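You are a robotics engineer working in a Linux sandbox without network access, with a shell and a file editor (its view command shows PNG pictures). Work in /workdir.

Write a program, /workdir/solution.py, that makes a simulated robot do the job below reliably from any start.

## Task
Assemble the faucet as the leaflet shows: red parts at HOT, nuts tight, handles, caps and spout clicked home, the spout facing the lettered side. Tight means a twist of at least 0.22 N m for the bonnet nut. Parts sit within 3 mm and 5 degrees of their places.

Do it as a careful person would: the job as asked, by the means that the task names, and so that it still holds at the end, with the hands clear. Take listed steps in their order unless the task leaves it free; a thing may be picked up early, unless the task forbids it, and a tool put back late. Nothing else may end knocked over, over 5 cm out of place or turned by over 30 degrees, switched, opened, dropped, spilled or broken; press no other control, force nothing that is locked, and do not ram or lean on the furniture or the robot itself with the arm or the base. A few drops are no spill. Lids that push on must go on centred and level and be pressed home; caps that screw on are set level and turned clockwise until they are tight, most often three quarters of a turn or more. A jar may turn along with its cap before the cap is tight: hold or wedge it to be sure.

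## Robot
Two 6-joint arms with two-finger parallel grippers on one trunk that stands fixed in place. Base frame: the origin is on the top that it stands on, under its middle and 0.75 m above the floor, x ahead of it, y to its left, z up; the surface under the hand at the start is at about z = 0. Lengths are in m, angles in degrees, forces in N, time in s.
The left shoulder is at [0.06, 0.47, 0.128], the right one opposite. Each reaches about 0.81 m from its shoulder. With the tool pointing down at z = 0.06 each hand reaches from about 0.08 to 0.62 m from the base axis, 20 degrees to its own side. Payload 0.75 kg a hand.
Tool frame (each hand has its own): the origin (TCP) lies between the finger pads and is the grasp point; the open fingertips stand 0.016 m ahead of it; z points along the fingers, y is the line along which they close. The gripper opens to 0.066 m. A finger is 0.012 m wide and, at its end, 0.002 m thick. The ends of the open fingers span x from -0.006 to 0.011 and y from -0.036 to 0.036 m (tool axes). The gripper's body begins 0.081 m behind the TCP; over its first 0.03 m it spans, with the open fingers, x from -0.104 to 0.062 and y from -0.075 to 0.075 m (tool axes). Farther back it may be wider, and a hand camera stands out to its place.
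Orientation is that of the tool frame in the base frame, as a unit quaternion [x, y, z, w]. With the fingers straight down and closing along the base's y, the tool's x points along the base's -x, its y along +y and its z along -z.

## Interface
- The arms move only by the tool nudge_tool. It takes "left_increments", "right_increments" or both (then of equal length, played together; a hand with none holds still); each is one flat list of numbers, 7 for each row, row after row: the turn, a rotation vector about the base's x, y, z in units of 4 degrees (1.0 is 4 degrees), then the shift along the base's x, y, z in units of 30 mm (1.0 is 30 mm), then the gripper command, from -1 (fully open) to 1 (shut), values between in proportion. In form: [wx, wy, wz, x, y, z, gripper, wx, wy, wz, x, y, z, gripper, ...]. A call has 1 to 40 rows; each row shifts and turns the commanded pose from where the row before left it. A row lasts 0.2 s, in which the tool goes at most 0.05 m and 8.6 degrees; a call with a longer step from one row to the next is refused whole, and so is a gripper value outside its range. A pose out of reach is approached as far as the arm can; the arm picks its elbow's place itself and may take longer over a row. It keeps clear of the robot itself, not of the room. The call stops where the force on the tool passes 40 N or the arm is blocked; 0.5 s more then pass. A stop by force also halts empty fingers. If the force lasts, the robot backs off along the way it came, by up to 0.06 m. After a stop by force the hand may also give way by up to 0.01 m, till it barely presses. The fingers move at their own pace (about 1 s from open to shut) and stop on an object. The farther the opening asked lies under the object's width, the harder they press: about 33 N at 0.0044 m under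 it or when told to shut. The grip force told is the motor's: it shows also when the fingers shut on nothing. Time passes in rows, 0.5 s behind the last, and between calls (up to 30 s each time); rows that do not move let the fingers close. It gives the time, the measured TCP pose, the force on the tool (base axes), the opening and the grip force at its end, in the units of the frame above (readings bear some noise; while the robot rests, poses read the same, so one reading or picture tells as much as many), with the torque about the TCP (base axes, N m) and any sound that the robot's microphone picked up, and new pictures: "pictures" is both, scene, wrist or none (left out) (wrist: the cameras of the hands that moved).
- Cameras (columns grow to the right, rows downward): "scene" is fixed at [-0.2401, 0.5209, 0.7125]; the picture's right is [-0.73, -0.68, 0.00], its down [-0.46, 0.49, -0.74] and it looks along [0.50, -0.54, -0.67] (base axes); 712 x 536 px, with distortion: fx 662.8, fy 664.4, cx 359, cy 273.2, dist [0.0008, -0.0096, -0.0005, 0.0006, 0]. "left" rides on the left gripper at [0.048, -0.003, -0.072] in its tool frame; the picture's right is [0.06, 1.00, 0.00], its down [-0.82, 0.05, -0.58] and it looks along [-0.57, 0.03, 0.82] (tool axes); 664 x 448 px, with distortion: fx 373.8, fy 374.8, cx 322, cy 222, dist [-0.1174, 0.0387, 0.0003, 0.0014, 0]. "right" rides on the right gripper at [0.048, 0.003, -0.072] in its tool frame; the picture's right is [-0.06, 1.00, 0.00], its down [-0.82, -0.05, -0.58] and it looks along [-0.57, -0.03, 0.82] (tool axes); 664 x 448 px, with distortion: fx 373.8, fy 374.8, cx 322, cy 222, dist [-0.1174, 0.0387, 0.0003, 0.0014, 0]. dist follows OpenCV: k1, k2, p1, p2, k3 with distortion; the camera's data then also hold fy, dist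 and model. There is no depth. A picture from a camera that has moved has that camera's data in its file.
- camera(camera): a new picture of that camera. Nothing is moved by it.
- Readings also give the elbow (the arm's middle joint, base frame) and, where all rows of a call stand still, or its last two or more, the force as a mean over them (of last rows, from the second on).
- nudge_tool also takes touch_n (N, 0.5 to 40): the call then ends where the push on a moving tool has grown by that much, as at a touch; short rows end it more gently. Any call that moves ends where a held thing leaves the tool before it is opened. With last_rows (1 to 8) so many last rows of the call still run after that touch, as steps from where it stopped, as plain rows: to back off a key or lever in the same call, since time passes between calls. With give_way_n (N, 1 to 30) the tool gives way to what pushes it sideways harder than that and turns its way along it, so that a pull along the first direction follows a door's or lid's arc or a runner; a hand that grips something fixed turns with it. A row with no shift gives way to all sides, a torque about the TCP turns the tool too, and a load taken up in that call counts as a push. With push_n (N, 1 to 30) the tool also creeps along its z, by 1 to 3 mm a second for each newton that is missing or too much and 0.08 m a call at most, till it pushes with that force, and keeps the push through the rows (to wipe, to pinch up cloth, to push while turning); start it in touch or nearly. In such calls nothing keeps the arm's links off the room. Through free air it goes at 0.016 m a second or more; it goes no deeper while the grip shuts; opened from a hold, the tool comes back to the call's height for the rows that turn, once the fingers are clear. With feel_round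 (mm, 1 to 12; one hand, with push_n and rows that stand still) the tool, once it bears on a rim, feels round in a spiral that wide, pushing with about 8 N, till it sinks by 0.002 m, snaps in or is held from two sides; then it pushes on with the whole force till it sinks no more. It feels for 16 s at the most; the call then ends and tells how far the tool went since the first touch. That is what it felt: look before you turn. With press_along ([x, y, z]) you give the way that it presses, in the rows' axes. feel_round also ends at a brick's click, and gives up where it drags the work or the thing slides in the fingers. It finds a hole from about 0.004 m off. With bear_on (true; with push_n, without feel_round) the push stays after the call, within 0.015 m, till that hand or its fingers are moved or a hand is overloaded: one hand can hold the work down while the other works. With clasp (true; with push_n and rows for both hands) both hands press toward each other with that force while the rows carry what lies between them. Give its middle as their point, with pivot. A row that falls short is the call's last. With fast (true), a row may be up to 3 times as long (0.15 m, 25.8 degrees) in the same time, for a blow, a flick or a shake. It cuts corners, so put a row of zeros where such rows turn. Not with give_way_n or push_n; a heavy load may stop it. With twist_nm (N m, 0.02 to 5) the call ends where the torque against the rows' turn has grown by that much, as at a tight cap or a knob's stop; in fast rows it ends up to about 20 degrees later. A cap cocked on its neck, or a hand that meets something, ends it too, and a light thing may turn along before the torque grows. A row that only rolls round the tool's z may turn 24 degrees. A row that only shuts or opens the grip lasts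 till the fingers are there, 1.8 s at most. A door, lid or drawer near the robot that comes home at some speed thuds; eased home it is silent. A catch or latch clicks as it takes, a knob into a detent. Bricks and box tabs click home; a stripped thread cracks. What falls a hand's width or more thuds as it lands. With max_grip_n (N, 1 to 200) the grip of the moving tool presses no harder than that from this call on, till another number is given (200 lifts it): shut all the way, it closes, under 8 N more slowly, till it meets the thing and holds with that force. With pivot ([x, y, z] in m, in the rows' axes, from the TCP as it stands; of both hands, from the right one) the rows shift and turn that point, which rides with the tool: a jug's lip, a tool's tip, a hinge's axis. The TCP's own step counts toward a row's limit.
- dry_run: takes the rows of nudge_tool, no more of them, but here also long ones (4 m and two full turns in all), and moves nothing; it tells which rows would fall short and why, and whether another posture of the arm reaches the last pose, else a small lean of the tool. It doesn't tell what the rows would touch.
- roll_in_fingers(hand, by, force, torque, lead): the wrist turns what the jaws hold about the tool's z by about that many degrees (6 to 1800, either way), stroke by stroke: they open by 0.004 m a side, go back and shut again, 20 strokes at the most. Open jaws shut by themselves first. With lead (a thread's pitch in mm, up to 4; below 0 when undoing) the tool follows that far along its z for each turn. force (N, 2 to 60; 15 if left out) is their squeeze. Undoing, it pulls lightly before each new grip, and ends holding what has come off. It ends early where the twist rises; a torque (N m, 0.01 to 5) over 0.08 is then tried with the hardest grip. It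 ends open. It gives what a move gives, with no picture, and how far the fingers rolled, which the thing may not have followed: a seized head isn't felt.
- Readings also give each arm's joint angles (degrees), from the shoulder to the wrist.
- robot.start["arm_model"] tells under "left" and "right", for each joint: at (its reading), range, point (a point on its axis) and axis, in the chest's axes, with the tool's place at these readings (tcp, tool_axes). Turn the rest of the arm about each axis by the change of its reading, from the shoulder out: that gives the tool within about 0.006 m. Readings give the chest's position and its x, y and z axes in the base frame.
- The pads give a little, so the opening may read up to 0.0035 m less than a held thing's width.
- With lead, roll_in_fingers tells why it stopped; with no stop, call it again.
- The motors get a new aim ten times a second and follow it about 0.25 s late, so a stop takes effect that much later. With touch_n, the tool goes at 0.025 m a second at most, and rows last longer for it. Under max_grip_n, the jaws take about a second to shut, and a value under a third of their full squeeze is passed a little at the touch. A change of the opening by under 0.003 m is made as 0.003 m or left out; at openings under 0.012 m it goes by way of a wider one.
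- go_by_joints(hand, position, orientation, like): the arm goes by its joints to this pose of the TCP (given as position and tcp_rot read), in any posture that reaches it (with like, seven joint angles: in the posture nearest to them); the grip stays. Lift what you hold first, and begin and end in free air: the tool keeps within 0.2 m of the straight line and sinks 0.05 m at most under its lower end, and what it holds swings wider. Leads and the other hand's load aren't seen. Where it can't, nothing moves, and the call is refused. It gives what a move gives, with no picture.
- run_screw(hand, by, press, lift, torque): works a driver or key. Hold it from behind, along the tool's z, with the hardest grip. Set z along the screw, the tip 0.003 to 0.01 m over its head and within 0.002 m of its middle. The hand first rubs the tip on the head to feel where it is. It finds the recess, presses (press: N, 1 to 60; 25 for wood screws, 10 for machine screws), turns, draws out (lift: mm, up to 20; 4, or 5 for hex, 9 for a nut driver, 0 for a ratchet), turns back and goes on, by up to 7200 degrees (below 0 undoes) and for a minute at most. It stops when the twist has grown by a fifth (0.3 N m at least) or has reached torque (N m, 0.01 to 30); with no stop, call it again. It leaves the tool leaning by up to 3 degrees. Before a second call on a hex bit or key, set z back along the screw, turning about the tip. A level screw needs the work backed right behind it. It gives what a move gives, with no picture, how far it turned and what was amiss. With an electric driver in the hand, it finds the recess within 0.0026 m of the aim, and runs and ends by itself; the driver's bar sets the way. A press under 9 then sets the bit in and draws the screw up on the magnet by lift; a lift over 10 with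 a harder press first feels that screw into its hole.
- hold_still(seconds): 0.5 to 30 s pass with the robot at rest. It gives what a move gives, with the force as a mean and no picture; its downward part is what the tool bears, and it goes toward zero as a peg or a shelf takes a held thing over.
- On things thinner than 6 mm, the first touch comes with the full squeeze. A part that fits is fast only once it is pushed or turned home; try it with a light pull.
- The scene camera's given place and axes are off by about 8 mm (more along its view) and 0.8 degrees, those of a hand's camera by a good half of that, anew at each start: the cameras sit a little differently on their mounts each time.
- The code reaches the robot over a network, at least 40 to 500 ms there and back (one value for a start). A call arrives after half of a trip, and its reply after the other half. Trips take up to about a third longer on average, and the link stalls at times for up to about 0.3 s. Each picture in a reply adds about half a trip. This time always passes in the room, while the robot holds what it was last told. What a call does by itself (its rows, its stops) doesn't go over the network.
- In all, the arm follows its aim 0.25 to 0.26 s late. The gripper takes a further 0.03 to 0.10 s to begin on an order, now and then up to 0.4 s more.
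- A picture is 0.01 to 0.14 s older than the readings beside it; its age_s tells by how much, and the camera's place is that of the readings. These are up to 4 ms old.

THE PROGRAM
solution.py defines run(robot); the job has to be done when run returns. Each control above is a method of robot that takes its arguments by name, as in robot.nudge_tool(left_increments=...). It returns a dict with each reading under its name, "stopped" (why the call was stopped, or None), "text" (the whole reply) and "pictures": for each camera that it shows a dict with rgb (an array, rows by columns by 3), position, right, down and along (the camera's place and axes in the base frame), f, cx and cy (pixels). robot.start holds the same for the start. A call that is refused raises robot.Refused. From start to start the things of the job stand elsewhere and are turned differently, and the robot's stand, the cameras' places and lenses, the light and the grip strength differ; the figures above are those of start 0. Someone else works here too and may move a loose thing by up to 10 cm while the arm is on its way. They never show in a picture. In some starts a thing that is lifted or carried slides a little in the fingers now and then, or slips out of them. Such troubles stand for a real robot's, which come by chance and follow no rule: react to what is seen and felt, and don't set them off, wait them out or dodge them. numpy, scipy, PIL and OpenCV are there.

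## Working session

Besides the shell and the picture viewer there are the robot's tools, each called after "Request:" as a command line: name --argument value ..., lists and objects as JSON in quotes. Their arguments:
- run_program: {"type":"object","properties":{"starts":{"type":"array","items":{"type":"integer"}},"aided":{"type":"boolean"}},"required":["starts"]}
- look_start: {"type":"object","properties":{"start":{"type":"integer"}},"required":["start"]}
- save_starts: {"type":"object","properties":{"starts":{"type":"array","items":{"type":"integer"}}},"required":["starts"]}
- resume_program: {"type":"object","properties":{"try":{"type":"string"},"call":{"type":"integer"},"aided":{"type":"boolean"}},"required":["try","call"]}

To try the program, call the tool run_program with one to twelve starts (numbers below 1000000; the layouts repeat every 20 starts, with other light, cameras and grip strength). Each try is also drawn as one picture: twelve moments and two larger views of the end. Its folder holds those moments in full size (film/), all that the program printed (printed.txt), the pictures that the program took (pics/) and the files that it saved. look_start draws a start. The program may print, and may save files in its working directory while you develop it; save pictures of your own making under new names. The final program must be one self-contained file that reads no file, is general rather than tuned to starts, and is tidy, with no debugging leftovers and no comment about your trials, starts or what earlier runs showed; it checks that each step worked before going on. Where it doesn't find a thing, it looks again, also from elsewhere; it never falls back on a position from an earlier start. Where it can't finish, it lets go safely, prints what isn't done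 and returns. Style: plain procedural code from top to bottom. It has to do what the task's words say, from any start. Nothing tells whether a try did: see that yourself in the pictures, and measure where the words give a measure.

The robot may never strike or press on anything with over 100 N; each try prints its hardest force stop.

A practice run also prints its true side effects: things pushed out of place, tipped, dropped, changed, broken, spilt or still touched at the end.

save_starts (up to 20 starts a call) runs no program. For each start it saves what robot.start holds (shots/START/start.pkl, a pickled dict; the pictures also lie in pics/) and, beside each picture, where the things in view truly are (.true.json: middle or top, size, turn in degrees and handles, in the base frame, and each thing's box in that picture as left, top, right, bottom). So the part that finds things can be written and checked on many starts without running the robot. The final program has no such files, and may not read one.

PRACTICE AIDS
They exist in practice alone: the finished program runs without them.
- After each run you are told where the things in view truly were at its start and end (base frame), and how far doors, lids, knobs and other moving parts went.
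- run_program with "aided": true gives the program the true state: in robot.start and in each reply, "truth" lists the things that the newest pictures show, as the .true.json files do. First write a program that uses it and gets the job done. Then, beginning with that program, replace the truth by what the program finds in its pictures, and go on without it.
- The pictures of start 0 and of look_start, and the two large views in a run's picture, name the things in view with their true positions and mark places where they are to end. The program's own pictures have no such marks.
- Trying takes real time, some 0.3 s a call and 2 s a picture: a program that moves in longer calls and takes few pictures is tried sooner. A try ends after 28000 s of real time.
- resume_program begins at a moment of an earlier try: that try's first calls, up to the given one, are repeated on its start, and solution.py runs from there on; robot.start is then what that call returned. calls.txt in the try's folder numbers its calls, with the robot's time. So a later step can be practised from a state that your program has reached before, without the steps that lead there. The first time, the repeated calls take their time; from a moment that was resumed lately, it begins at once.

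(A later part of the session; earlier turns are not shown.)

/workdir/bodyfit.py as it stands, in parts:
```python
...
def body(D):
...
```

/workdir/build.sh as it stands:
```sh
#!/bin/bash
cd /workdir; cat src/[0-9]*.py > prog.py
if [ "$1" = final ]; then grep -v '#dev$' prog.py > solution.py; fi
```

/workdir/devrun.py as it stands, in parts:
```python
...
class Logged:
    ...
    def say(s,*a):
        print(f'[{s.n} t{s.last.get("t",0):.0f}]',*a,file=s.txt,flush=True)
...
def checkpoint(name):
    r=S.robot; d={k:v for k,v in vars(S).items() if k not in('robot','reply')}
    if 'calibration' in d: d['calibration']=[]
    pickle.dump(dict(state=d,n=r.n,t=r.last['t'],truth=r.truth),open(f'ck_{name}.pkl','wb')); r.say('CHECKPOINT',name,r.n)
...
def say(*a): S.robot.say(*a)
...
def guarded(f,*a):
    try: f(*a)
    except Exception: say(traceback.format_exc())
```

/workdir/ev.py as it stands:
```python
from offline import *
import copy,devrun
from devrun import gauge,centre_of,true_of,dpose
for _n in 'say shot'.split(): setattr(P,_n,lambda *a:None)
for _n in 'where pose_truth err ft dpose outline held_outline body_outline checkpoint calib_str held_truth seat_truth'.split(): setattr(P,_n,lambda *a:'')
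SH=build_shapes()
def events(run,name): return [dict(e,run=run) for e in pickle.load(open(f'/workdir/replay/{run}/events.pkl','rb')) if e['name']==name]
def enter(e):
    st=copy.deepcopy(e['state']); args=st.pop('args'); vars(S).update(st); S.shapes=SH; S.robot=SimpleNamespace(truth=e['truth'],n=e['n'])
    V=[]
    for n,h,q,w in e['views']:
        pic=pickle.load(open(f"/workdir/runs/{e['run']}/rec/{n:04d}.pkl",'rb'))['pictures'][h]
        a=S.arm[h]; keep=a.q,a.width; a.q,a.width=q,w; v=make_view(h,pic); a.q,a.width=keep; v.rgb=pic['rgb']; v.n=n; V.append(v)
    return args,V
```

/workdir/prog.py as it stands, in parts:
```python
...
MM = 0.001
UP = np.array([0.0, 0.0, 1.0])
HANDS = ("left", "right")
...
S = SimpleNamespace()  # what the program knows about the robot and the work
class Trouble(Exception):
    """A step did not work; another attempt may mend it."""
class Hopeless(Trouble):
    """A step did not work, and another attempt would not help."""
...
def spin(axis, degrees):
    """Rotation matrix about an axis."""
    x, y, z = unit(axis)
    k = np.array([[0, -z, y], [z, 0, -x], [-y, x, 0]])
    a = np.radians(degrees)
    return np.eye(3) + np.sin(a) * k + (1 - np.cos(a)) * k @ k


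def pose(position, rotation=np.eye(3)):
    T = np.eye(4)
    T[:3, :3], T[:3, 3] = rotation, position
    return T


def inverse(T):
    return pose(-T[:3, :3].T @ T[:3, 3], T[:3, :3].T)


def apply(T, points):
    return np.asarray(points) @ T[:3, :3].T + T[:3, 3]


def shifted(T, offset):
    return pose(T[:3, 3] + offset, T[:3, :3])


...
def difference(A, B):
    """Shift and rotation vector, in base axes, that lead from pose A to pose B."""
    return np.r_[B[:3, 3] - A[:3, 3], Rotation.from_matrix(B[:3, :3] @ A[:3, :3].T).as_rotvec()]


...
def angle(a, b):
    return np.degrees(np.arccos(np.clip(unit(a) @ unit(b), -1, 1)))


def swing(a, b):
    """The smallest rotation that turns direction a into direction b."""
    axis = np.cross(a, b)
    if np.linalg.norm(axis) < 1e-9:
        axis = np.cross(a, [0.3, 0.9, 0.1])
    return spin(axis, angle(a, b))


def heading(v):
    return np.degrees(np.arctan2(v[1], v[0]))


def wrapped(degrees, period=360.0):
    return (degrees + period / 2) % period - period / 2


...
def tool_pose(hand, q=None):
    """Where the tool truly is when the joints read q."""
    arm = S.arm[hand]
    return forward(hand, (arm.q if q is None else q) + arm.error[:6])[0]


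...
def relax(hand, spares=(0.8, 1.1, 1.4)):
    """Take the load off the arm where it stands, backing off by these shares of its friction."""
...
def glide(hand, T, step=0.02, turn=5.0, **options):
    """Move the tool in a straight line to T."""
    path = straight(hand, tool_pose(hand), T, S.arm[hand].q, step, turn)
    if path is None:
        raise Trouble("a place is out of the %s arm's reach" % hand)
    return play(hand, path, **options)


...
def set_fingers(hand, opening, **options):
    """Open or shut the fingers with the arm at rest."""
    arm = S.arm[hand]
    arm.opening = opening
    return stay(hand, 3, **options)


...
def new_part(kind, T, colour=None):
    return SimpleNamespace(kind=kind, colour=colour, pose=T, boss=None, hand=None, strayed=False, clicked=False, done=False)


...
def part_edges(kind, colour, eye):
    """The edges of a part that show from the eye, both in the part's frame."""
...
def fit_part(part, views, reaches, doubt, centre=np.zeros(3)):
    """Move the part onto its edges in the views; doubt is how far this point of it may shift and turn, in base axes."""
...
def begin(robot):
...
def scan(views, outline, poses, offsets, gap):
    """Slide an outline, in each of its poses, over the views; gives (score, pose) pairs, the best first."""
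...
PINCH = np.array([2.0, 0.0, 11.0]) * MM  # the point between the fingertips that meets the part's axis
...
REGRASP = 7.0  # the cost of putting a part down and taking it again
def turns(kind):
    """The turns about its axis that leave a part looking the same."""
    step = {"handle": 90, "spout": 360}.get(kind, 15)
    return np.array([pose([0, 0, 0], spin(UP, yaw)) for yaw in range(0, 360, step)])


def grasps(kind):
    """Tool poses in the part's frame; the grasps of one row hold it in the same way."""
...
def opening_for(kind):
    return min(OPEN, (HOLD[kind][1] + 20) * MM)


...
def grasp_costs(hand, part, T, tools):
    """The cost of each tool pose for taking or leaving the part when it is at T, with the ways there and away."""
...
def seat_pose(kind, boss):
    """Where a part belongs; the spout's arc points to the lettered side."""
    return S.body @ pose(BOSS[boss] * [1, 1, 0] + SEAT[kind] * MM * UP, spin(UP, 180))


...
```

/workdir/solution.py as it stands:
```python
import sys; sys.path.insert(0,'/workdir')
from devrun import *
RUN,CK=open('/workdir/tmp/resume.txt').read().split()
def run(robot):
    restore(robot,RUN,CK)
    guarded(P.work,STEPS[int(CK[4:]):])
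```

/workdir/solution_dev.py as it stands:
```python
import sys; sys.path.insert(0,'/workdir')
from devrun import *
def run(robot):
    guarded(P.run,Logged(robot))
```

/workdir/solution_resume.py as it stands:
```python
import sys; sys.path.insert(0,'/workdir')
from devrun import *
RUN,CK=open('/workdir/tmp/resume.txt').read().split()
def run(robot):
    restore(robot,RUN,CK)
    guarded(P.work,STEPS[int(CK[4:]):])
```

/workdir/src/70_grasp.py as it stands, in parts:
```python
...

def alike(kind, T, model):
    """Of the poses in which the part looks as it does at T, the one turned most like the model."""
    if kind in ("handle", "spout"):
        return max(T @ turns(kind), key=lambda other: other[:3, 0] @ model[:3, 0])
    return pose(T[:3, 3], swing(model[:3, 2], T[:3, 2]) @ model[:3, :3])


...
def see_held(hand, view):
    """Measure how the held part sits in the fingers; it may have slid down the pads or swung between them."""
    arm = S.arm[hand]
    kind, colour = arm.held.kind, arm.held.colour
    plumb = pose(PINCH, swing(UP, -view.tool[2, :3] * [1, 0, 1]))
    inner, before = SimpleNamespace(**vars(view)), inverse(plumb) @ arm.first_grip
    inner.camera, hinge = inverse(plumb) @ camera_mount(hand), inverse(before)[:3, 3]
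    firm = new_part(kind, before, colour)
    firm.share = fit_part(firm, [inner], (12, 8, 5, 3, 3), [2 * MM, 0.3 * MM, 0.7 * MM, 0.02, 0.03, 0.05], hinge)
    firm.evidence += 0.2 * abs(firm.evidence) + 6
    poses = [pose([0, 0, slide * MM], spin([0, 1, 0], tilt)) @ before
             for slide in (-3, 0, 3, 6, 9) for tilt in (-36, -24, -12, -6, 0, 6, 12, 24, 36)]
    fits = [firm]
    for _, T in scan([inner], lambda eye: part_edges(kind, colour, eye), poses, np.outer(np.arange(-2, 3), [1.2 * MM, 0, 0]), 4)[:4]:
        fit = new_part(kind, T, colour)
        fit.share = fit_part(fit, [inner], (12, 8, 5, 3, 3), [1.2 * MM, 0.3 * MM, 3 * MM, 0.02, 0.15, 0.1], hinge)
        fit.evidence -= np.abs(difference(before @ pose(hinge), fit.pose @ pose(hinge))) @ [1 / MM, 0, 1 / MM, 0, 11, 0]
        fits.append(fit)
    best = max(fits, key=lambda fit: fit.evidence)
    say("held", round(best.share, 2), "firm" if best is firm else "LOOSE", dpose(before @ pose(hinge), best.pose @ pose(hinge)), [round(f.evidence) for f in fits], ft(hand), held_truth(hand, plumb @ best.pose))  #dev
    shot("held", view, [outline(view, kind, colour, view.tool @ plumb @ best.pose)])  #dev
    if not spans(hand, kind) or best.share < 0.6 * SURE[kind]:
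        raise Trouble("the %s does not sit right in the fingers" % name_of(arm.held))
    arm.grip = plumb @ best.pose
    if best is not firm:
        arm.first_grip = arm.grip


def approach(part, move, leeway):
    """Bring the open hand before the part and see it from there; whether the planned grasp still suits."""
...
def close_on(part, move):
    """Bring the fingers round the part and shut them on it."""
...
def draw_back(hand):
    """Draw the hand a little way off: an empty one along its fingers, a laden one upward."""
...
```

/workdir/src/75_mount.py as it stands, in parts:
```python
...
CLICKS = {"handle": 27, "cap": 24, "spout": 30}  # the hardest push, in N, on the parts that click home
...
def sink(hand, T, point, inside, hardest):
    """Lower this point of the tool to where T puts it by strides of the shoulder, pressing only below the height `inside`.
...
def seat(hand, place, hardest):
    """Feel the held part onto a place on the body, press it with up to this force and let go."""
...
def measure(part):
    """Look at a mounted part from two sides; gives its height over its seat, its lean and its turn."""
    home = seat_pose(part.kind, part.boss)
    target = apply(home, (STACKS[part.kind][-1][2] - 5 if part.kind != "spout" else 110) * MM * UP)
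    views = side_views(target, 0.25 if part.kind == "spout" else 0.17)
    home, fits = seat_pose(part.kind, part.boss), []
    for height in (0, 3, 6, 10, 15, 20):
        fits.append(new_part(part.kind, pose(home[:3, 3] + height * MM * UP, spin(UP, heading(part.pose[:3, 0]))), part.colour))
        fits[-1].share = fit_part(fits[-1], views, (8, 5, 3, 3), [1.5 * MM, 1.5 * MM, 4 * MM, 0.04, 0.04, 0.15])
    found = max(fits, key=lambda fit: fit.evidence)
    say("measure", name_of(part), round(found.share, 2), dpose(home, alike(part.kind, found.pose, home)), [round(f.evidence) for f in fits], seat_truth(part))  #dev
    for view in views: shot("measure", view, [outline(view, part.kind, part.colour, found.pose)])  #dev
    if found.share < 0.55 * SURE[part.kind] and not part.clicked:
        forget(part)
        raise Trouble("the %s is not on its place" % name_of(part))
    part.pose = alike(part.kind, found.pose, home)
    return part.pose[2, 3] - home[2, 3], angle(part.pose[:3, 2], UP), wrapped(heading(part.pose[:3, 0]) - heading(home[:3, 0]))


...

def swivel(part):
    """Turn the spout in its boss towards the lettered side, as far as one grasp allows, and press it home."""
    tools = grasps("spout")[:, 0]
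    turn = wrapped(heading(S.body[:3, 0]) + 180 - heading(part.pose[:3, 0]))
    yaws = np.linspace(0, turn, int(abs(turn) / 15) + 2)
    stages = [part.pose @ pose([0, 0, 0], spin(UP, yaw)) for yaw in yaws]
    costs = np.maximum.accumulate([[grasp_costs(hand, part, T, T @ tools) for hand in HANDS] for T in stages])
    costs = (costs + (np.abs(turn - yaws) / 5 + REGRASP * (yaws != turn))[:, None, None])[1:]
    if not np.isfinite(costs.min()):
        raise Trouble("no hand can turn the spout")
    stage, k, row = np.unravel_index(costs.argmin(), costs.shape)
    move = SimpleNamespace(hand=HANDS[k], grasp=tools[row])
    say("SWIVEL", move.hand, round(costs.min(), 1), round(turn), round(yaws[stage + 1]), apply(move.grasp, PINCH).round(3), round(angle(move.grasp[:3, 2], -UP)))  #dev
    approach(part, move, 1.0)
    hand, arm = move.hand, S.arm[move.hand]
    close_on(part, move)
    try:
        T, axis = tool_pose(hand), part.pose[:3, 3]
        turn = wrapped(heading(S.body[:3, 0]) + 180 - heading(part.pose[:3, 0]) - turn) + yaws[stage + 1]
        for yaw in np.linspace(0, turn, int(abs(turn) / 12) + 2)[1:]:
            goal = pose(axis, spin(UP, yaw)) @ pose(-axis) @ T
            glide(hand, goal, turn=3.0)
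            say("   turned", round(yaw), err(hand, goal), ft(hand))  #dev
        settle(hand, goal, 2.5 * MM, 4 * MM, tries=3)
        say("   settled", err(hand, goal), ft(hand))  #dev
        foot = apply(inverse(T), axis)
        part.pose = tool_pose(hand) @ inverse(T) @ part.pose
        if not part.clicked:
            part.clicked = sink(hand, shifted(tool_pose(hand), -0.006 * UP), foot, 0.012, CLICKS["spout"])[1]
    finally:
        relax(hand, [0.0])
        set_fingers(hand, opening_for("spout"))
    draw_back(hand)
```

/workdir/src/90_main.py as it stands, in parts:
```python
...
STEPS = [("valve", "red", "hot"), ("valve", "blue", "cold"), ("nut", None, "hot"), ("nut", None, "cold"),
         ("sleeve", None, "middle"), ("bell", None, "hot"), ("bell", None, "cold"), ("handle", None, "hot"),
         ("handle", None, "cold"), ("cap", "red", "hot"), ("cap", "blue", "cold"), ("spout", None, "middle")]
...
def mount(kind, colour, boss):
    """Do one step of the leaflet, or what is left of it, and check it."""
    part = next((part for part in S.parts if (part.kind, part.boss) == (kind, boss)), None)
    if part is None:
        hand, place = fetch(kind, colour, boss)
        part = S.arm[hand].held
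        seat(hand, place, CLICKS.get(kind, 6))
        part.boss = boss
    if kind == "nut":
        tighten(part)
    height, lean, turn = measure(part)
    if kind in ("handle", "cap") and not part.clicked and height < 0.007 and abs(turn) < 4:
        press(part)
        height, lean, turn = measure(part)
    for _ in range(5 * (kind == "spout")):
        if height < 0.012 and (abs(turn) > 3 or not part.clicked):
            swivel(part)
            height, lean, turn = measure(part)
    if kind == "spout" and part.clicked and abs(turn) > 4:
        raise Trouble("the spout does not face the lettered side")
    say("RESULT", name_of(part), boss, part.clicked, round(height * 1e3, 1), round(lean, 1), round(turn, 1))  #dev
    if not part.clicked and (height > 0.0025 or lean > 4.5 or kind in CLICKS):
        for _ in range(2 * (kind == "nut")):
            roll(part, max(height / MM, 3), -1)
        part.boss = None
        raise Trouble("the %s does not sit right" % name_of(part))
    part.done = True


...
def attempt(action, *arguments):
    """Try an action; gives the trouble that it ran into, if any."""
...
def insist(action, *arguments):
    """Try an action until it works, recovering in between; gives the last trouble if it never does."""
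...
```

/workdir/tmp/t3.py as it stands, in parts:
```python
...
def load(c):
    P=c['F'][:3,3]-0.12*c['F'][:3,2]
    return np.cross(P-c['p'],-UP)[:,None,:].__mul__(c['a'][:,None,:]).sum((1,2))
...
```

View /workdir/tmp/a.png

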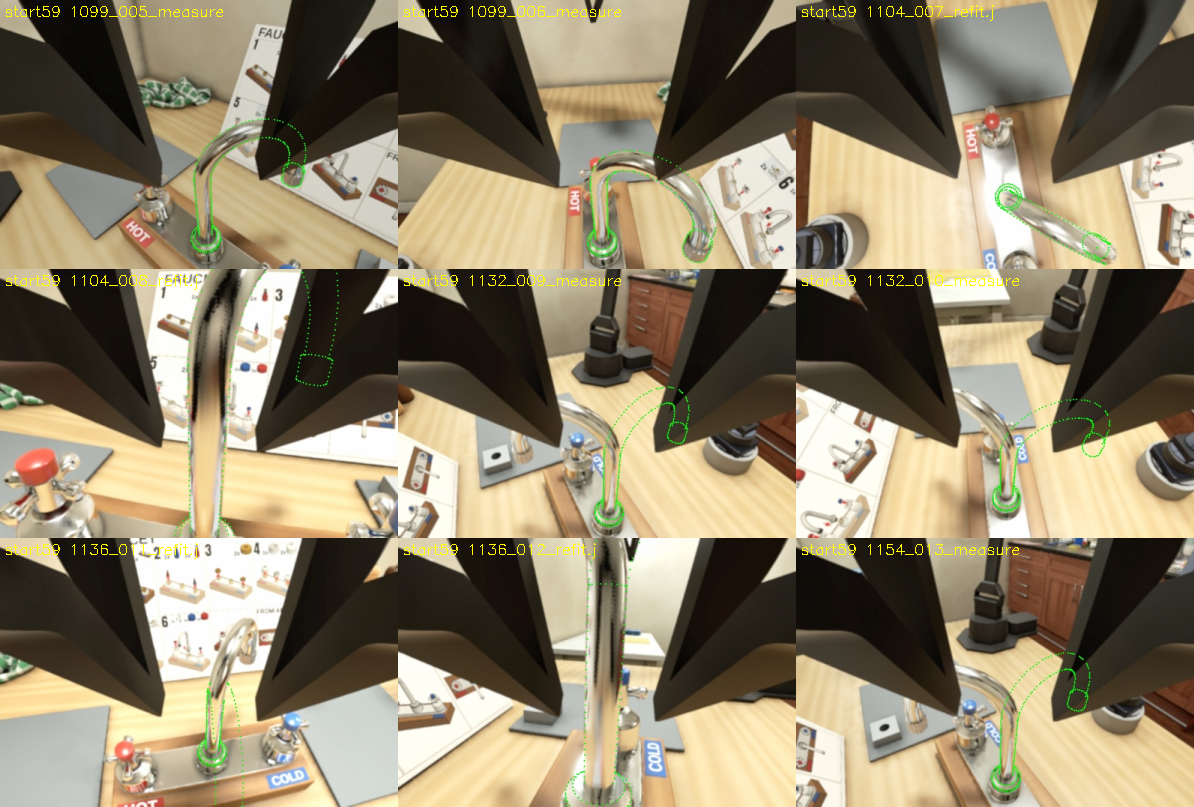

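```bash
cd /workdir && python3 - <<'EOF'
import re
def sub(f,a,b):
    s=open(f).read(); assert s.count(a)==1,(f,a,s.count(a)); open(f,'w').write(s.replace(a,b))
sub('src/70_grasp.py','''def alike(kind, T, model):
    """Of the poses in which the part looks as it does at T, the one turned most like the model."""
    if kind in ("handle", "spout"):
        return max(T @ turns(kind), key=lambda other: other[:3, 0] @ model[:3, 0])
    return pose(T[:3, 3], swing(model[:3, 2], T[:3, 2]) @ model[:3, :3])
''','''def untwisted(T, model):
    """T turned about its own axis as the model is."""
    return pose(T[:3, 3], swing(model[:3, 2], T[:3, 2]) @ model[:3, :3])


def alike(kind, T, model):
    """Of the poses in which the part looks as it does at T, the one turned most like the model."""
    if kind in ("handle", "spout"):
        return max(T @ turns(kind), key=lambda other: other[:3, 0] @ model[:3, 0])
    return untwisted(T, model)
''')
sub('src/75_mount.py','''    home, fits = seat_pose(part.kind, part.boss), []
    for height in (0, 3, 6, 10, 15, 20):
        fits.append(new_part(part.kind, pose(home[:3, 3] + height * MM * UP, spin(UP, heading(part.pose[:3, 0]))), part.colour))
        fits[-1].share = fit_part(fits[-1], views, (8, 5, 3, 3), [1.5 * MM, 1.5 * MM, 4 * MM, 0.04, 0.04, 0.15])
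''','''    home, fits, yaws = seat_pose(part.kind, part.boss), [], [heading(part.pose[:3, 0])]
    if part.kind == "spout":
        poses = [pose(home[:3, 3], spin(UP, yaw)) for yaw in range(0, 360, 3)]
        ranked = scan(views, lambda eye: part_edges("spout", None, eye), poses, np.outer([0, 2, 5, 10], MM * UP), 4)
        yaws += [heading(T[:3, 0]) for _, T in ranked[:2]]
    for T in [pose(home[:3, 3] + height * MM * UP, spin(UP, yaw)) for yaw in yaws for height in (0, 3, 6, 10, 15, 20)]:
        fits.append(new_part(part.kind, T, part.colour))
        fits[-1].share = fit_part(fits[-1], views, (8, 5, 3, 3), [1.5 * MM, 1.5 * MM, 4 * MM, 0.04, 0.04, 0.15])
''')
s=open('src/75_mount.py').read()
s=s[:s.index('def swivel')]+'''def swivel(part):
    """Turn the spout in its boss towards the lettered side, as far as one grasp allows; press it home if it needs but little."""
    tools, measured = grasps("spout")[:, 0], part.pose
    turn = wrapped(heading(S.body[:3, 0]) + 180 - heading(measured[:3, 0]))
    yaws = np.linspace(0, turn, int(abs(turn) / 15) + 2)
    stages = [measured @ pose([0, 0, 0], spin(UP, yaw)) for yaw in yaws]
    costs = np.maximum.accumulate([[grasp_costs(hand, part, T, T @ tools) for hand in HANDS] for T in stages])
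    costs = (costs + (np.abs(turn - yaws) / 5 + REGRASP * (yaws != turn))[:, None, None])[1:]
    if not np.isfinite(costs.min()):
        raise Trouble("no hand can turn the spout")
    stage, k, row = np.unravel_index(costs.argmin(), costs.shape)
    hand, move = HANDS[k], SimpleNamespace(hand=HANDS[k], grasp=tools[row])
    say("SWIVEL", move.hand, round(costs.min(), 1), round(turn), round(yaws[stage + 1]), apply(move.grasp, PINCH).round(3), round(angle(move.grasp[:3, 2], -UP)))  #dev
    approach(part, move, 1.0)
    part.pose = untwisted(part.pose, measured)
    close_on(part, move)
    try:
        grip, home = inverse(tool_pose(hand)) @ part.pose, seat_pose("spout", part.boss)
        start = pose([*home[:2, 3], part.pose[2, 3]], spin(UP, heading(measured[:3, 0])))
        for yaw in np.linspace(0, yaws[stage + 1], int(abs(yaws[stage + 1]) / 12) + 2)[1:]:
            goal = start @ pose([0, 0, 0], spin(UP, yaw)) @ inverse(grip)
            glide(hand, goal, turn=3.0)
            say("   turned", round(yaw), err(hand, goal), ft(hand))  #dev
        if abs(turn) < 5:
            part.clicked = sink(hand, shifted(goal, -0.003 * UP), grip[:3, 3], 0.012, CLICKS["spout"])[1]
        part.pose = tool_pose(hand) @ grip
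    finally:
        relax(hand, [0.0])
        set_fingers(hand, opening_for("spout"))
    draw_back(hand)


'''
open('src/75_mount.py','w').write(s)
sub('src/90_main.py','''        seat(hand, place, CLICKS.get(kind, 6))
''','''        askew = angle(place[:3, 0], seat_pose(kind, boss)[:3, 0]) > 1
        seat(hand, place, 6 if askew else CLICKS.get(kind, 6))
''')
sub('src/90_main.py','''    for _ in range(5 * (kind == "spout")):
        if height < 0.012 and (abs(turn) > 3 or not part.clicked):
            swivel(part)
            height, lean, turn = measure(part)
    if kind == "spout" and part.clicked and abs(turn) > 4:
        raise Trouble("the spout does not face the lettered side")
''','''    for _ in range(6 * (kind == "spout")):
        if height < 0.012 and not part.clicked:
            swivel(part)
            height, lean, turn = measure(part)
    if kind == "spout" and part.clicked and abs(turn) > 5:
        raise Hopeless("the spout has clicked home %.0f degrees askew" % abs(turn))
''')
EOF
./build.sh; ls tmp/hb29.pkl; cat replay/out*.txt | tail -6
```

```text
tmp/hb29.pkl
Stopped, because the spout cannot be checked. Not done: spout (middle).
029_start59 73 1893 1894
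029_start46 55 931 932
029_start43 81 1270 1271
029_start50 51 933 934
029_start31 46 957 958
```

Request:
resume_program --try "029_start59" --call 1045 --aided true

```text
start 59: the program ran to its end; ended at 1994 s after 149 calls; force stops 0; side effects: none; picture: runs/031_start59/film.png
truly, at the start (base frame, m): faucet body middle [0.31, 0.03, 0.04], turned -90.0 degrees; hot valve middle [0.444, 0.344, 0.035], turned 85.0 degrees; bell cover middle [0.4, 0.25, 0.026], turned -120.0 degrees; cold valve middle [0.227, 0.335, 0.035], turned 100.0 degrees; bell cover middle [0.487, 0.287, 0.023], turned 82.0 degrees; spout sleeve middle [0.407, -0.37, 0.02], turned 37.0 degrees; bonnet nut middle [0.315, 0.219, 0.016], turned 139.0 degrees; cross handle middle [0.346, -0.196, 0.021], turned -90.0 degrees; hot index cap middle [0.185, -0.264, 0.007], turned 100.0 degrees; bonnet nut middle [0.341, 0.41, 0.016], turned 164.0 degrees; cross handle middle [0.346, -0.291, 0.021], turned -90.0 degrees; cold index cap middle [0.225, -0.159, 0.015], turned 139.0 degrees; gooseneck spout middle [0.436, -0.241, 0.104], turned 0.0 degrees; faucet valve board middle [0.345, 0.32, 0.004], turned -90.0 degrees; faucet trim board middle [0.346, -0.266, 0.015], turned -90.0 degrees
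truly, at the end (base frame, m): faucet body middle [0.308, 0.03, 0.04], turned -90.0 degrees; bell cover middle [0.307, 0.132, 0.074], turned -170.0 degrees; bell cover middle [0.309, -0.072, 0.074], turned 18.0 degrees; spout sleeve middle [0.308, 0.03, 0.068], turned 32.0 degrees; cross handle middle [0.307, 0.132, 0.109], turned 0.0 degrees; hot index cap middle [0.307, 0.132, 0.125], turned -90.0 degrees; cross handle middle [0.309, -0.071, 0.109], turned -90.0 degrees; cold index cap middle [0.309, -0.071, 0.125], turned 115.0 degrees; gooseneck spout middle [0.262, 0.029, 0.155], turned -88.0 degrees; faucet valve board middle [0.345, 0.32, 0.004], turned -90.0 degrees; faucet trim board middle [0.345, -0.266, 0.015], turned -90.0 degrees
```

```bash
cd /workdir && grep -v "  sink 0" runs/031_start59/dev.txt | sed 's/  */ /g; s/\[ /[/g' | cut -c1-200; cat runs/031_start59/printed.txt; (L="029_start59 029_start46" O=tmp/hb29b.pkl python3 - < tmp/hb.py > tmp/hb29.txt 2>&1 &)
```

```text
[1045 t1756] restored 029_start59 step11 1756.5 1756.5
[1047 t1760] PLAN spout middle right 28.3 tilt 40 at [440. -190. 10.] to [313. 31. 60.]
[1051 t1777] refit spout 0.64 [0.12 0.34 0.05 0.26 -0.46 1.91] tilt 3 TRUTH d[0.3 1.7 0.8] tilt 3
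[1061 t1787] at grasp [-0.64 1.36 -1.13 0.03 0.33 0.34] F[2.3 0.5 0.2] M[0.08 -0.01 0.07] w35.6 g0.1
[1062 t1789] shut [-0.69 0.57 -1.35 -0.05 0.31 0.13] F[0.9 1.5 1.8] M[0.11 0. 0.02] w16.1 g33.5
[1064 t1791] held 0.74 firm [-0.49 0.08 0.52 0.04 -0.2 -0.09] [50, 34, 33, 33, 34] F[0.5 -0.8 -3.2] M[0.12 -0.06 0.05] w16.1 g32.7 TRUTH d[-0.6 1.3 1.4] tilt 3 vs 3
[1066 t1797] held 0.72 firm [-0.6 0.04 0.59 0.01 -0.08 -0.04] [48, 38, 35, 36, 38] F[-0.1 1.1 -1. ] M[-0.06 0.08 -0.06] w16.1 g33.2 TRUTH d[-2. -1.1 1. ] tilt 0 vs 1
[1066 t1797] body 0.78 69 marks 49 50 [0.22 0.33 0.02 0.02 0.01 -0.18]
[1085 t1816] STUCK (0, 0) 18.2
[1108 t1837] sink 8 [0.4 -0.2 0.3] [-0.36 0.57 -0.2 ] F[-1. -0.9 9. ] M[0.09 0.12 0.04] w16.2 g32.8
[1115 t1847] body 0.91 180 marks 79 79 [0.25 -0.39 -0. 0. -0. 0.4 ]
[1115 t1847] measure spout 0.52 [-0.29 -1.66 3.13 0.07 0.42 135.06] [69, 68, 60, -1, -24, -24, 65, 60, 62, -1, -20, -12, 76, 82, 64, 29, -21, -21] TRUTH d[82.8 -33.4 -0.1] tilt 2 yaw 137.0
[1115 t1847] SWIVEL left 5.5 -135 -135 [0. 0. 0.09] 30
[1120 t1869] refit spout 0.55 [-0.8 1.84 -1.69 1.79 1.54 1.83] tilt 2 TRUTH d[0.3 -0.1 0.4] tilt 2
[1131 t1880] at grasp [-0.54 0.2 -4.09 0.44 0.07 -0.26] F[0.1 -1.1 -0.9] M[0.05 0.07 0.01] w36.1 g0.2
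[1131 t1880] TROUBLE the fingers do not get round the spout close_on < swivel < mount < attempt
[1137 t1891] body 0.8 254 marks 101 104 [-0.68 -0.05 0.02 -0. 0. -0.08]
[1137 t1891] measure spout 0.62 [-0.46 0.34 2.54 3.12 -1.1 137.12] [97, 106, 117, 101, 67, 35, 122, 133, 130, 137, 91, 54, 93, 95, 92, 84, 55, 48] TRUTH d[82.7 -33.5 -0.1] tilt 2 yaw 137.0
[1137 t1891] SWIVEL left 7.2 -137 -137 [0. 0. 0.07] 30
[1141 t1904] refit spout 0.57 [0.62 0. -1.81 -0.16 -0.22 -0.42] tilt 2 TRUTH d[-0.8 -0.1 1.2] tilt 2
[1144 t1908] at grasp [-0.1 0.5 0.29 -0.04 -0.08 0.22] F[0.4 -2. 0.7] M[0.09 0.04 0.06] w36.0 g0.0
[1145 t1910] shut [0.29 0.9 -1.41 0.02 -0.08 0.47] F[-1.3 -0.6 4.1] M[0.01 0.14 -0.01] w16.2 g33.1
[1146 t1911] turned -11 [0.45 -0.32 0.36 0.11 0.35 0. ] F[1.5 -5. -1.8] M[0.08 0.06 0.02] w16.1 g32.9
[1147 t1913] turned -23 [0.23 -0.38 0.22 -0.08 -0.18 0.01] F[1.8 -3.4 -0.9] M[0.12 0.02 0.02] w16.1 g33.2
[1148 t1914] turned -34 [-0.59 -0.37 -0.01 0.06 -0.28 0.07] F[1.4 -3.8 -0.9] M[0.15 0.03 0.02] w16.1 g32.6
[1149 t1916] turned -46 [-0.41 -0.01 0.09 -0.24 0.14 -0.02] F[1. -4.2 0.2] M[0.13 0.04 0.02] w16.1 g32.9
[1150 t1917] turned -57 [0.05 -0.46 0.11 0.22 0.06 0.09] F[1.8 -4. -0.6] M[0.03 -0.04 -0.02] w16.1 g33.0
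[1151 t1919] turned -69 [-1.05 0.71 0.23 -0.02 0. -0.05] F[0.7 -2.9 -4.2] M[-0.18 -0.16 0.03] w16.1 g32.9
[1152 t1920] turned -80 [-0.06 -1.54 -0.06 -0.03 0.04 0.04] F[-5.6 4.6 2.3] M[0.1 0.04 0.06] w16.1 g33.2
[1153 t1922] turned -91 [-0.4 -1.62 0.23 -0.01 0.01 -0.21] F[-2.9 2.1 0.5] M[-0.01 -0.06 0.02] w16.1 g33.1
[1154 t1923] turned -103 [-0.56 -0.97 0.05 -0.11 0.23 0.2 ] F[-3.6 0.4 0.7] M[-0.15 -0.07 0.07] w16.1 g33.0
[1155 t1925] turned -114 [-0.49 -0.04 -0.23 -0.18 0.11 0.05] F[-3.4 0.3 0.4] M[-0.19 -0.05 0.06] w16.1 g32.4
[1156 t1926] turned -126 [-1.16 0.23 -0.13 -0.03 -0.24 -0. ] F[-3.2 1.8 0.1] M[-0.18 0.01 0.05] w16.1 g33.2
[1157 t1928] turned -137 [-0.31 0.35 -0.01 0.06 0.1 -0.12] F[-5. 2.4 0.3] M[-0.14 0.06 0.08] w16.1 g33.2
[1164 t1937] body 0.63 168 marks 49 79 [0.82 -0.06 0.02 -0.01 0.01 -0.12]
[1164 t1937] measure spout 0.48 [-1.27 0.17 4.3 -2.13 1.14 -1.27] [35, 40, 43, 11, 3, -9, 46, 54, 37, 10, 9, -9, 35, 42, 38, 12, -2, -5] TRUTH d[-3.5 -0. 0. ] tilt 2 yaw 0.0
[1164 t1937] SWIVEL right 2.7 1 1 [0. 0. 0.07] 40
[1169 t1955] refit spout 0.48 [0.19 -2.72 0.04 -0.46 -2.77 6.1 ] tilt 3 TRUTH d[0.4 2.2 -2.9] tilt 2
[1178 t1964] at grasp [-0.27 0.29 0.88 0.14 -0.09 -0.07] F[0.7 0.9 -0.4] M[-0.06 0.07 0.04] w36.1 g0.0
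[1179 t1966] shut [0.26 0.45 1.35 0.26 -0.04 -0.33] F[-1.5 -1. 0.7] M[0.02 0. 0.03] w16.1 g33.0
[1180 t1967] turned 1 [-0.98 -0.71 -0.65 -0.54 0.07 0.35] F[-1. -1.9 1.3] M[-0.14 -0.09 -0.03] w16.1 g33.0
[1183 t1970] sink 8 [-0.8 0.2 1.8] [-0.1 0.18 0.13] F[-0.6 -1.4 13.7] M[-0.13 0.1 0.06] w16.2 g33.2
[1184 t1971] sink 17 [-0.7 0.2 1.7] [-0.06 0.03 0.21] F[2. 3.5 15.9] M[0.16 -0.04 0.01] w16.1 g33.5
[1185 t1972] sink 19 [-0.9 -0.4 1.7] [-0.1 -0.16 0.46] F[1.6 4. 17.5] M[0.19 -0.05 0.02] w16.1 g33.3
[1186 t1973] >> nudge_tool None snap
[1186 t1973] sink 20 [-1.3 -1.3 0.8] [-0.27 -0.31 0.53] F[-0.6 2.6 19.6] M[0.04 0.01 0.08] w16.2 g33.2
[1193 t1986] body 0.49 129 marks 49 80 [0.39 0.06 -0.01 -0. 0.01 0.8 ]
[1193 t1986] measure spout 0.63 [-0.84 -0.08 -0.09 0.02 0.12 0.52] [107, 114, 61, 5, -20, -27, 108, 99, 89, 9, -18, -31, 105, 120, 79, 11, -10, -15] TRUTH d[0.5 -1. -0. ] tilt 0 yaw 2.0
[1193 t1986] RESULT spout middle True -0.1 0.2 0.5
[1193 t1986] CHECKPOINT step12 1193
[1194 t1994] END 0
```

```bash
cd /workdir && sleep 45; cat > tmp/t.py <<'EOF'
import pickle,numpy as np
np.set_printoptions(precision=1,suppress=True,linewidth=200)
R=pickle.load(open('tmp/hb29.pkl','rb'))+pickle.load(open('tmp/hb29b.pkl','rb'))
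print(len(R))
for r in R:
    C=r['C']; f=C[0]; b=max(C[1:],key=lambda c:c['ev']-abs(c['d'][0])-abs(c['d'][2])-0.19*abs(c['d'][4]))
    bad=abs(r['first'][0])>2.2 or abs(r['first'][2])>2.2 or abs(r['first'][3])>4
    pick=b['ev']-abs(b['d'][0])-abs(b['d'][2])-0.19*abs(b['d'][4])>f['ev']+.2*abs(f['ev'])+6
    if bad or pick or b['ev']>f['ev']+6:
        print(r['run'][-2:],r['n'],r['kind'],r['k'],'BAD' if bad else '   ','PICK' if pick else '    ','kin',r['first'][[0,2,3]],'firm',round(f['ev']),f['tried'],f['err'][[0,2,3]],'loose',round(b['ev']),b['d'][[0,2,4]],'err',b['err'][[0,2,3]])
EOF
python3 - < tmp/t.py; ls tmp/*.pkl
```

```text
239
47 116 valve 1 BAD      kin [ 3.3 -2.4  0.1] firm 19 50 [ 0.5 -0.8  0.7] loose 20 [-3.2  0.1 -1. ] err [ 0.5 -0.7  1. ]
47 118 valve 2 BAD      kin [ 2.8 -2.8  0. ] firm 13 50 [ 0.  -1.  -0.3] loose 16 [-3.3  0.3 -0.8] err [ 0.  -0.9 -0.3]
47 370 sleeve 1 BAD PICK kin [-0.3  3.9 -5.6] firm 2 66 [ 1.2  2.1 -5.8] loose 18 [ 0.5 -3.2 -5.7] err [1.2 0.9 0.1]
47 475 bell 1          kin [ 1.6 -2.   1.1] firm 15 110 [ 1.  -1.1  0.8] loose 23 [-0.8  1.2 -0.2] err [ 0.8 -0.8  1. ]
47 636 handle 2 BAD      kin [-0.8  3.1 -2.5] firm 24 120 [-0.6  1.6 -1.8] loose 32 [ 0.5 -1.9  1.5] err [-0.4  1.  -1.9]
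47 705 handle 1     PICK kin [-0.4 -1.  -0.7] firm 9 123 [-1.4  0.6 -0.4] loose 29 [-2.2  2.8  0.3] err [-2.   2.1 -0.3]
47 707 handle 2          kin [-0.5  0.5 -0.5] firm 27 120 [ 0.6 -0.2 -0.6] loose 33 [-2.4  3.1  1.3] err [-2.2  3.9 -0.1]
47 905 handle 4          kin [-1.6  0.2  0.3] firm 22 120 [-0.2 -0.5 -0.3] loose 35 [-2.4  3.3  1.9] err [-3.   3.9 -0.2]
47 1018 handle 1 BAD      kin [-1.8 -2.4 -2.8] firm 4 121 [-1.3 -1.8 -1.9] loose 15 [-1.5  5.   0.5] err [-2.3  2.8 -2.3]
47 1020 handle 2 BAD PICK kin [-3.9 -1.7 -1.3] firm -6 121 [-2.6 -1.  -0.8] loose 30 [1.8 1.5 0.3] err [-1.8 -0.6 -1.3]
47 1112 handle 3 BAD PICK kin [-3.  -1.5  0.3] firm -7 121 [-2.4 -1.   1. ] loose 32 [1.9 1.5 0.8] err [-0.8 -0.4 -0.6]
47 1439 spout 2 BAD      kin [-0.2  2.3 -1.9] firm 20 84 [-1.3  3.9 -2.4] loose 21 [-1.4  0.2  2. ] err [-1.6  4.3 -2. ]
43 107 valve 1 BAD      kin [ 2.2 -1.2 -0.9] firm 13 50 [ 1.2 -1.  -0.1] loose 11 [-0.4 -0.6 -0.8] err [ 1.6 -1.7  0.2]
43 502 sleeve 1     PICK kin [-0.8 -0.2  1.8] firm 35 107 [-0.1 -0.9  3.6] loose 51 [ 0.8 -1.  -1.8] err [ 0.2 -1.   0.4]
43 504 sleeve 2     PICK kin [ 0.8 -0.5 -1.2] firm 3 105 [ 0.4 -0.2 -1.5] loose 22 [ 1.1 -0.9  1. ] err [ 1.7 -1.5 -2. ]
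43 713 bell 3 BAD      kin [ 0.5 -0.3 -4.9] firm 31 101 [ 1.2 -0.9 -2.2] loose 31 [ 1.1 -0.5  2.9] err [ 1.2 -0.9 -2. ]
43 725 bell 4          kin [ 1.7 -1.6 -3.1] firm 20 100 [ 2.1 -1.9 -2.7] loose 31 [ 0.9 -0.2  7.1] err [ 2.  -1.7  0.2]
43 778 bell 1 BAD      kin [ 2.9 -1.1  1.6] firm 41 105 [ 2.7 -1.1  0.4] loose 42 [-0.1 -0.   1.4] err [ 2.6 -1.1  0.4]
43 780 bell 2 BAD PICK kin [ 0.4 -3.8  0.1] firm 1 109 [ 0.8 -1.1 -0.2] loose 17 [-1.2  4.2  1.1] err [-0.   0.5 -0.6]
43 860 handle 1          kin [-1.6 -0.5 -0.8] firm 18 125 [-0.6 -1.1  0.2] loose 28 [ 1.3 -0.2 -3. ] err [-0.8 -1.   2.2]
43 862 handle 2          kin [-1.7  1.1 -0.4] firm 16 124 [-0.5  0.6 -1.3] loose 24 [ 0.3  0.9 -4. ] err [-1.6  2.   0.4]
43 936 handle 1 BAD PICK kin [-1.6 -3.3 -1.5] firm 2 119 [-1.  -2.6 -0.8] loose 30 [-1.   4.3  5. ] err [-1.7  1.   3.4]
43 938 handle 2 BAD PICK kin [-1.3 -2.7  0.8] firm 13 120 [ 0.2 -1.8 -0.8] loose 32 [-0.2  2.5  4.5] err [-0.4 -0.3 -3.7]
43 992 cap 1          kin [ 1.3 -0.1 -0.2] firm 3 35 [ 1.9 -0.3 -0.3] loose 12 [-0.2 -2.  -6.6] err [ 2.2 -2.  -6.4]
43 994 cap 2 BAD      kin [-2.1 -3.2 -1.5] firm -12 36 [-0.7 -3.9 -1.9] loose -9 [0.  8.2 6.6] err [4.7 1.5 5.1]
43 1027 cap 1 BAD      kin [-2.5 -3.2  2.9] firm 2 21 [-2.1 -2.7  2.9] loose 9 [ 2.1  3.7 -2. ] err [-3.8  0.9  0.9]
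43 1030 cap 2 BAD      kin [  -0.6   -2.4 -174.4] firm 1 20 [  -0.1   -2.5 -174.8] loose 2 [ 1.  -0.6 -4.9] err [  -0.1   -3.4 -178.6]
43 1054 cap 2 BAD      kin [ 4.3  0.7 -2.5] firm 8 40 [ 3.3  0.  -1.9] loose 10 [-0.1  1.  38. ] err [  4.9  -1.4 -40.5]
43 1148 cap 1     PICK kin [ 1.1 -1.3 -0.4] firm 8 37 [ 1.2 -1.8 -0.5] loose 19 [-0.4 -2.  -1. ] err [ 1.9 -3.3 -1. ]
43 1228 spout 1 BAD      kin [-0.1 -2.2 -0.3] firm 43 191 [ 0.5 -2.2 -0.7] loose 44 [ 1.5  1.3 -1. ] err [ 0.9 -1.6 -1.2]
43 1231 spout 2          kin [-1.2 -1.5 -0.6] firm 43 190 [-0.8 -1.5 -0.4] loose 50 [ 0.2  4.7 -0.3] err [-1.6  2.9 -0.4]
50 482 sleeve 1 BAD PICK kin [-1.4  2.6  5.3] firm 0 105 [-0.6  1.1  1.9] loose 37 [ 2.4 -2.4  5.5] err [ 0.5 -0.2  0.3]
50 484 sleeve 2 BAD      kin [-0.3  1.8  4.7] firm -5 107 [0.5 0.3 1.4] loose 9 [  0.9   4.4 -14.1] err [ 1.6  5.9 18.7]
50 641 bell 1 BAD      kin [ 3.  -0.1  2.3] firm 45 102 [ 3.4 -0.4  0.5] loose 44 [ 0.7 -0.2  2.5] err [ 3.4 -0.4  0.7]
50 700 handle 1 BAD      kin [-2.6  1.4 -2.6] firm 19 122 [-4.3  1.9 -1.7] loose 17 [-2.   0.1  2.2] err [-4.2  2.  -0.4]
50 760 handle 1 BAD PICK kin [-2.2  2.7 -9.3] firm -16 118 [-2.2  2.8 -9.6] loose 5 [ 4.1  3.6 -9.4] err [-0.6  6.2 -0.2]
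50 763 handle 2 BAD      kin [-3.4  1.8 -9.6] firm -21 118 [-3.1  2.1 -9. ] loose -9 [4.3 2.2 0.6] err [  0.    5.5 -10.4]
50 765 handle 3 BAD      kin [-3.6  2.   7.7] firm -15 119 [-3.4  2.4  8.5] loose -3 [ 1.5  4.5 19.6] err [-1.8  8.6 27.3]
50 819 cap 1 BAD      kin [-4.4  1.3  0.3] firm 15 24 [-4.1  1.   0.4] loose 14 [ 0.2  0.  -1.8] err [-4.2  1.2  2.1]
31 66 valve 1          kin [-0.3 -2.   1.7] firm 14 55 [ 0.4 -0.9 -0.8] loose 23 [-0.3  2.7 -1.5] err [-0.2  0.7  0.3]
31 68 valve 2 BAD      kin [-0.5 -2.6  1.9] firm 15 53 [-0.1 -0.9 -0.3] loose 20 [-1.6  2.2 -1.7] err [-0.4  0.2  0.2]
31 525 bell 1          kin [ 1.3 -1.1  0.7] firm 27 103 [ 1.2 -0.7  0.5] loose 33 [-0.4  0.6  2.4] err [ 0.9 -0.4  2.2]
31 684 handle 1 BAD      kin [-3.2 -0.   0.3] firm 16 122 [-2.5  0.1  0.8] loose 16 [ 0.7  0.5 -2.7] err [-2.7  0.3  2.5]
59 459 sleeve 1 BAD      kin [ 4.3 -3.1  0.3] firm 50 110 [ 4.2 -2.6  0.3] loose 52 [-0.4  0.5  0.1] err [ 4.2 -2.5  0.4]
59 656 bell 3 BAD      kin [ 1.3 -0.3 -4.1] firm 34 97 [ 0.8 -0.7 -0.6] loose 35 [ 0.  -0.4  4.3] err [ 0.8 -0.6  0.2]
59 699 handle 1          kin [ 0.7 -2.  -1.7] firm -5 121 [ 0.4 -0.6 -0.6] loose 4 [-0.8  5.   2.9] err [ 1.2  3.  -1.6]
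59 701 handle 2 BAD PICK kin [-4.  -1.   4.8] firm -11 120 [-3.8 -0.2  5.3] loose 26 [1.4 1.9 2.2] err [-1.8  0.1  2.5]
59 719 handle 1 BAD PICK kin [-0.2 -1.1  4.2] firm 9 125 [ 0.6 -0.1  2.9] loose 25 [-0.5  4.1 -3.2] err [-1.2  3.   0.9]
59 721 handle 2     PICK kin [-1.7 -1.   3.4] firm 11 126 [-0.7 -0.2  2.4] loose 32 [-0.   3.2 -0.8] err [-1.8  2.2  2.5]
59 871 handle 1 BAD PICK kin [ 2.6 -1.3  0.3] firm 8 122 [ 3.4 -0.8  1.7] loose 24 [ 1.   0.7 -0.4] err [ 3.6 -0.8  0.3]
59 922 cap 1          kin [ 1.5 -0.2  0.6] firm 3 35 [ 2.  -0.1  0.5] loose 10 [ 1.2 -2.2  9.5] err [ 3.9 -1.4 -8.9]
59 945 cap 1     PICK kin [-0.6 -0.5 -3.2] firm 4 22 [-0.8 -0.2 -1.8] loose 12 [-0.1 -0.5  5.4] err [-0.3 -1.   2.2]
59 968 cap 2 BAD      kin [-0.1 -3.1  0.3] firm 3 21 [ 0.9 -3.2  0.3] loose 8 [-0.7  3.2  0.7] err [-0.1  0.2  0.9]
59 1065 spout 2 BAD PICK kin [-4.3 -3.2 -0.1] firm 5 78 [-3.9 -2.8  1. ] loose 25 [-0.8  6.6 -1.2] err [-0.1  1.9 -0.5]
59 1134 spout 1 BAD      kin [ 0.2  2.3 -0.9] firm 0 130 [ 1.   0.9 -1.7] loose 13 [3.  5.7 1.5] err [6.5 6.8 0.4]
59 1136 spout 2 BAD      kin [-0.3  2.4 -0.9] firm 16 124 [ 2.3  0.6 -1.2] loose 5 [1.5 2.9 2.7] err [4.1 5.6 1.4]
59 1233 spout 3 BAD PICK kin [ -7.   -3.7 -11.4] firm -11 133 [ -6.3  -2.9 -10.8] loose 2 [3.4 0.2 7.9] err [ 1.1 -1.  -4.1]
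59 1238 spout 4 BAD      kin [-7.1 -3.8  4.3] firm -7 132 [-6.3 -3.3  3.3] loose 4 [2.5 6.4 4.6] err [ 1.8  2.1 -0.3]
59 1347 spout 5 BAD      kin [-12.2  -6.4  -3.3] firm -2 130 [-11.6  -6.9  -3.4] loose 5 [ 3.3  1.7 13.3] err [ 0.3 -0.5 -5.4]
59 1352 spout 6 BAD      kin [-12.4  -6.5   8.7] firm -9 133 [-12.4  -7.    9. ] loose -3 [ 3.6  1.1 13.8] err [ 0.1 -1.3 -4.8]
59 1457 spout 1 BAD      kin [ -4.2  -3.7 -10.7] firm -8 145 [-6.  -0.5 -9.7] loose -1 [-3.6  4.   0.3] err [ -3.7   1.8 -10.3]
59 1553 spout 2 BAD      kin [ -7.8  -5.6 -14.9] firm -11 135 [ -9.1  -6.6 -13. ] loose -2 [-2.3 10.5  4.6] err [  1.3   4.9 -12.5]
59 1833 spout 1 BAD      kin [ 2.7 19.6  0.4] firm 6 70 [ 0.7 20.7  0.3] loose 10 [-1.8  0.7 -9.6] err [ 1.4 21.8 -9.3]
59 1835 spout 2 BAD PICK kin [ 1.1 18.4  0.8] firm -2 62 [-0.6 18.7  0.2] loose 12 [-1.8 -0.3 -8. ] err [-0.4 19.5 -7.2]
59 1859 spout 2          kin [ 0.1  1.5 -0.3] firm 16 75 [-1.1 -0.1 -0.5] loose 22 [-0.7  0.6  1.2] err [-2.5 -1.1 -0.4]
46 67 valve 1 BAD      kin [ 2.7 -1.9 -0.6] firm 14 48 [ 3.  -1.7  0.1] loose 11 [ 0.7 -0.1 -1.3] err [ 3.3 -2.   0.7]
46 440 sleeve 1 BAD      kin [2.5 1.1 1.6] firm 50 109 [2.7 1.2 1. ] loose 51 [0.2 0.1 0.4] err [2.7 1.1 1. ]
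46 486 bell 1 BAD      kin [-2.6 -0.8  0.1] firm 16 109 [-2.7  0.3  0.7] loose 16 [-0.4  1.4  1.7] err [-3.2  0.6  1.6]
46 605 handle 1 BAD      kin [-0.4  3.1  0.1] firm 9 120 [-1.1  3.7  0.5] loose 20 [-1.8  1.7  6.2] err [-1.1  4.7  4.8]
46 625 handle 1          kin [-0.9 -0.1 -0.4] firm 25 124 [-0.6 -0.3 -0.1] loose 32 [ 0.1 -0.   1.3] err [-0.6 -0.2  0.9]
46 627 handle 2          kin [-0.6  0.8 -0.6] firm 13 123 [-0.6  1.  -0.2] loose 20 [-0.   0.2 -2.8] err [-0.9  1.1  1.5]
46 676 handle 1 BAD      kin [ 0.5  2.9 -1.7] firm 20 120 [ 0.2  3.3 -1.3] loose 19 [-1.2  1.8  5.3] err [0.3 4.6 3.6]
46 730 cap 1          kin [ 0.   0.7 -0.2] firm 1 42 [ 0.3  0.7 -0.3] loose 10 [-0.2 -2.1  2. ] err [ 1.3 -0.9 -2.2]
46 732 cap 2          kin [ 0.  -0.7  0.3] firm 1 43 [ 0.3 -0.8  1. ] loose 8 [ 0.9 -0.1  5. ] err [ 0.8 -1.2  5.3]
46 844 spout 1 BAD      kin [0.3 4.9 0.2] firm 47 151 [ 0.4  3.8 -0.2] loose 49 [ 0.6 -1.2 -0. ] err [0.3 3.5 0.1]
46 847 spout 2          kin [ 2.2  0.3 -0.3] firm 42 152 [ 2.8 -1.6 -0.8] loose 49 [ 1.3 -1.5 -0.5] err [ 2.6 -2.1 -0.8]
tmp/G.pkl
tmp/G2.pkl
tmp/cal.pkl
tmp/hb1.pkl
tmp/hb2.pkl
tmp/hb29.pkl
tmp/hb29b.pkl
tmp/lag.pkl
tmp/lead026.pkl
tmp/scen1.pkl
tmp/scen11.pkl
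tmp/scen15.pkl
tmp/scen16.pkl
tmp/scen19.pkl
tmp/scen3.pkl
tmp/scen4.pkl
tmp/scen5.pkl
tmp/scen8.pkl
tmp/segs.pkl
tmp/state1.pkl
tmp/state10.pkl
tmp/state11.pkl
tmp/state14.pkl
tmp/state15.pkl
tmp/state16.pkl
tmp/state19.pkl
tmp/state2.pkl
tmp/state3.pkl
tmp/state4.pkl
tmp/state5.pkl
tmp/state6.pkl
tmp/state7.pkl
tmp/state8.pkl
tmp/state9.pkl
tmp/views.pkl
tmp/views2.pkl
```

```bash
cd /workdir && python3 - <<'EOF'
def sub(f,a,b):
    s=open(f).read(); assert s.count(a)==1,(f,a,s.count(a)); open(f,'w').write(s.replace(a,b))
sub('src/70_grasp.py','''        fit.evidence -= np.abs(difference(before @ pose(hinge), fit.pose @ pose(hinge))) @ [1 / MM, 0, 1 / MM, 0, 11, 0]
''','''        ahead, _, down, _, swung, _ = np.abs(difference(before @ pose(hinge), fit.pose @ pose(hinge)))
        fit.evidence -= 1.5 * (ahead / MM) ** 2 + down / MM + 11 * swung
''')
s=open('src/90_main.py').read()
s=s[:s.index('def run(robot)')]+'''def undone():
    """The steps of the leaflet that are still to be done."""
    done = [(part.kind, part.colour, part.boss) for part in S.parts if part.done]
    return [step for step in STEPS if step not in done]


def run(robot):
    begin(robot)
    trouble = insist(first_look)
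    checkpoint("found")  #dev
    work(trouble)  #dev
def work(trouble=None):  #dev
    for _ in range(2 * len(STEPS)):
        if undone() and trouble is None:
            trouble = insist(note_table) or insist(mount, *undone()[0])
            checkpoint("step%d" % (len(STEPS) - len(undone())) + "x" * (trouble is not None))  #dev
    if undone():
        if insist(recover) is not None:
            attempt(release)
        print("Stopped, because %s." % (trouble or "parts keep coming loose"))
        print("Not done: %s." % ", ".join("%s (%s)" % (kind, boss) for kind, _, boss in undone()))
    insist(clear_away)
    say("END", len(undone()))  #dev
'''
open('src/90_main.py','w').write(s)
sub('solution_resume.py','guarded(P.work,STEPS[int(CK[4:]):])','guarded(P.work)')
EOF
./build.sh; cp solution_dev.py solution.py; python3 -c "import prog"
```

```text
(no output)
```

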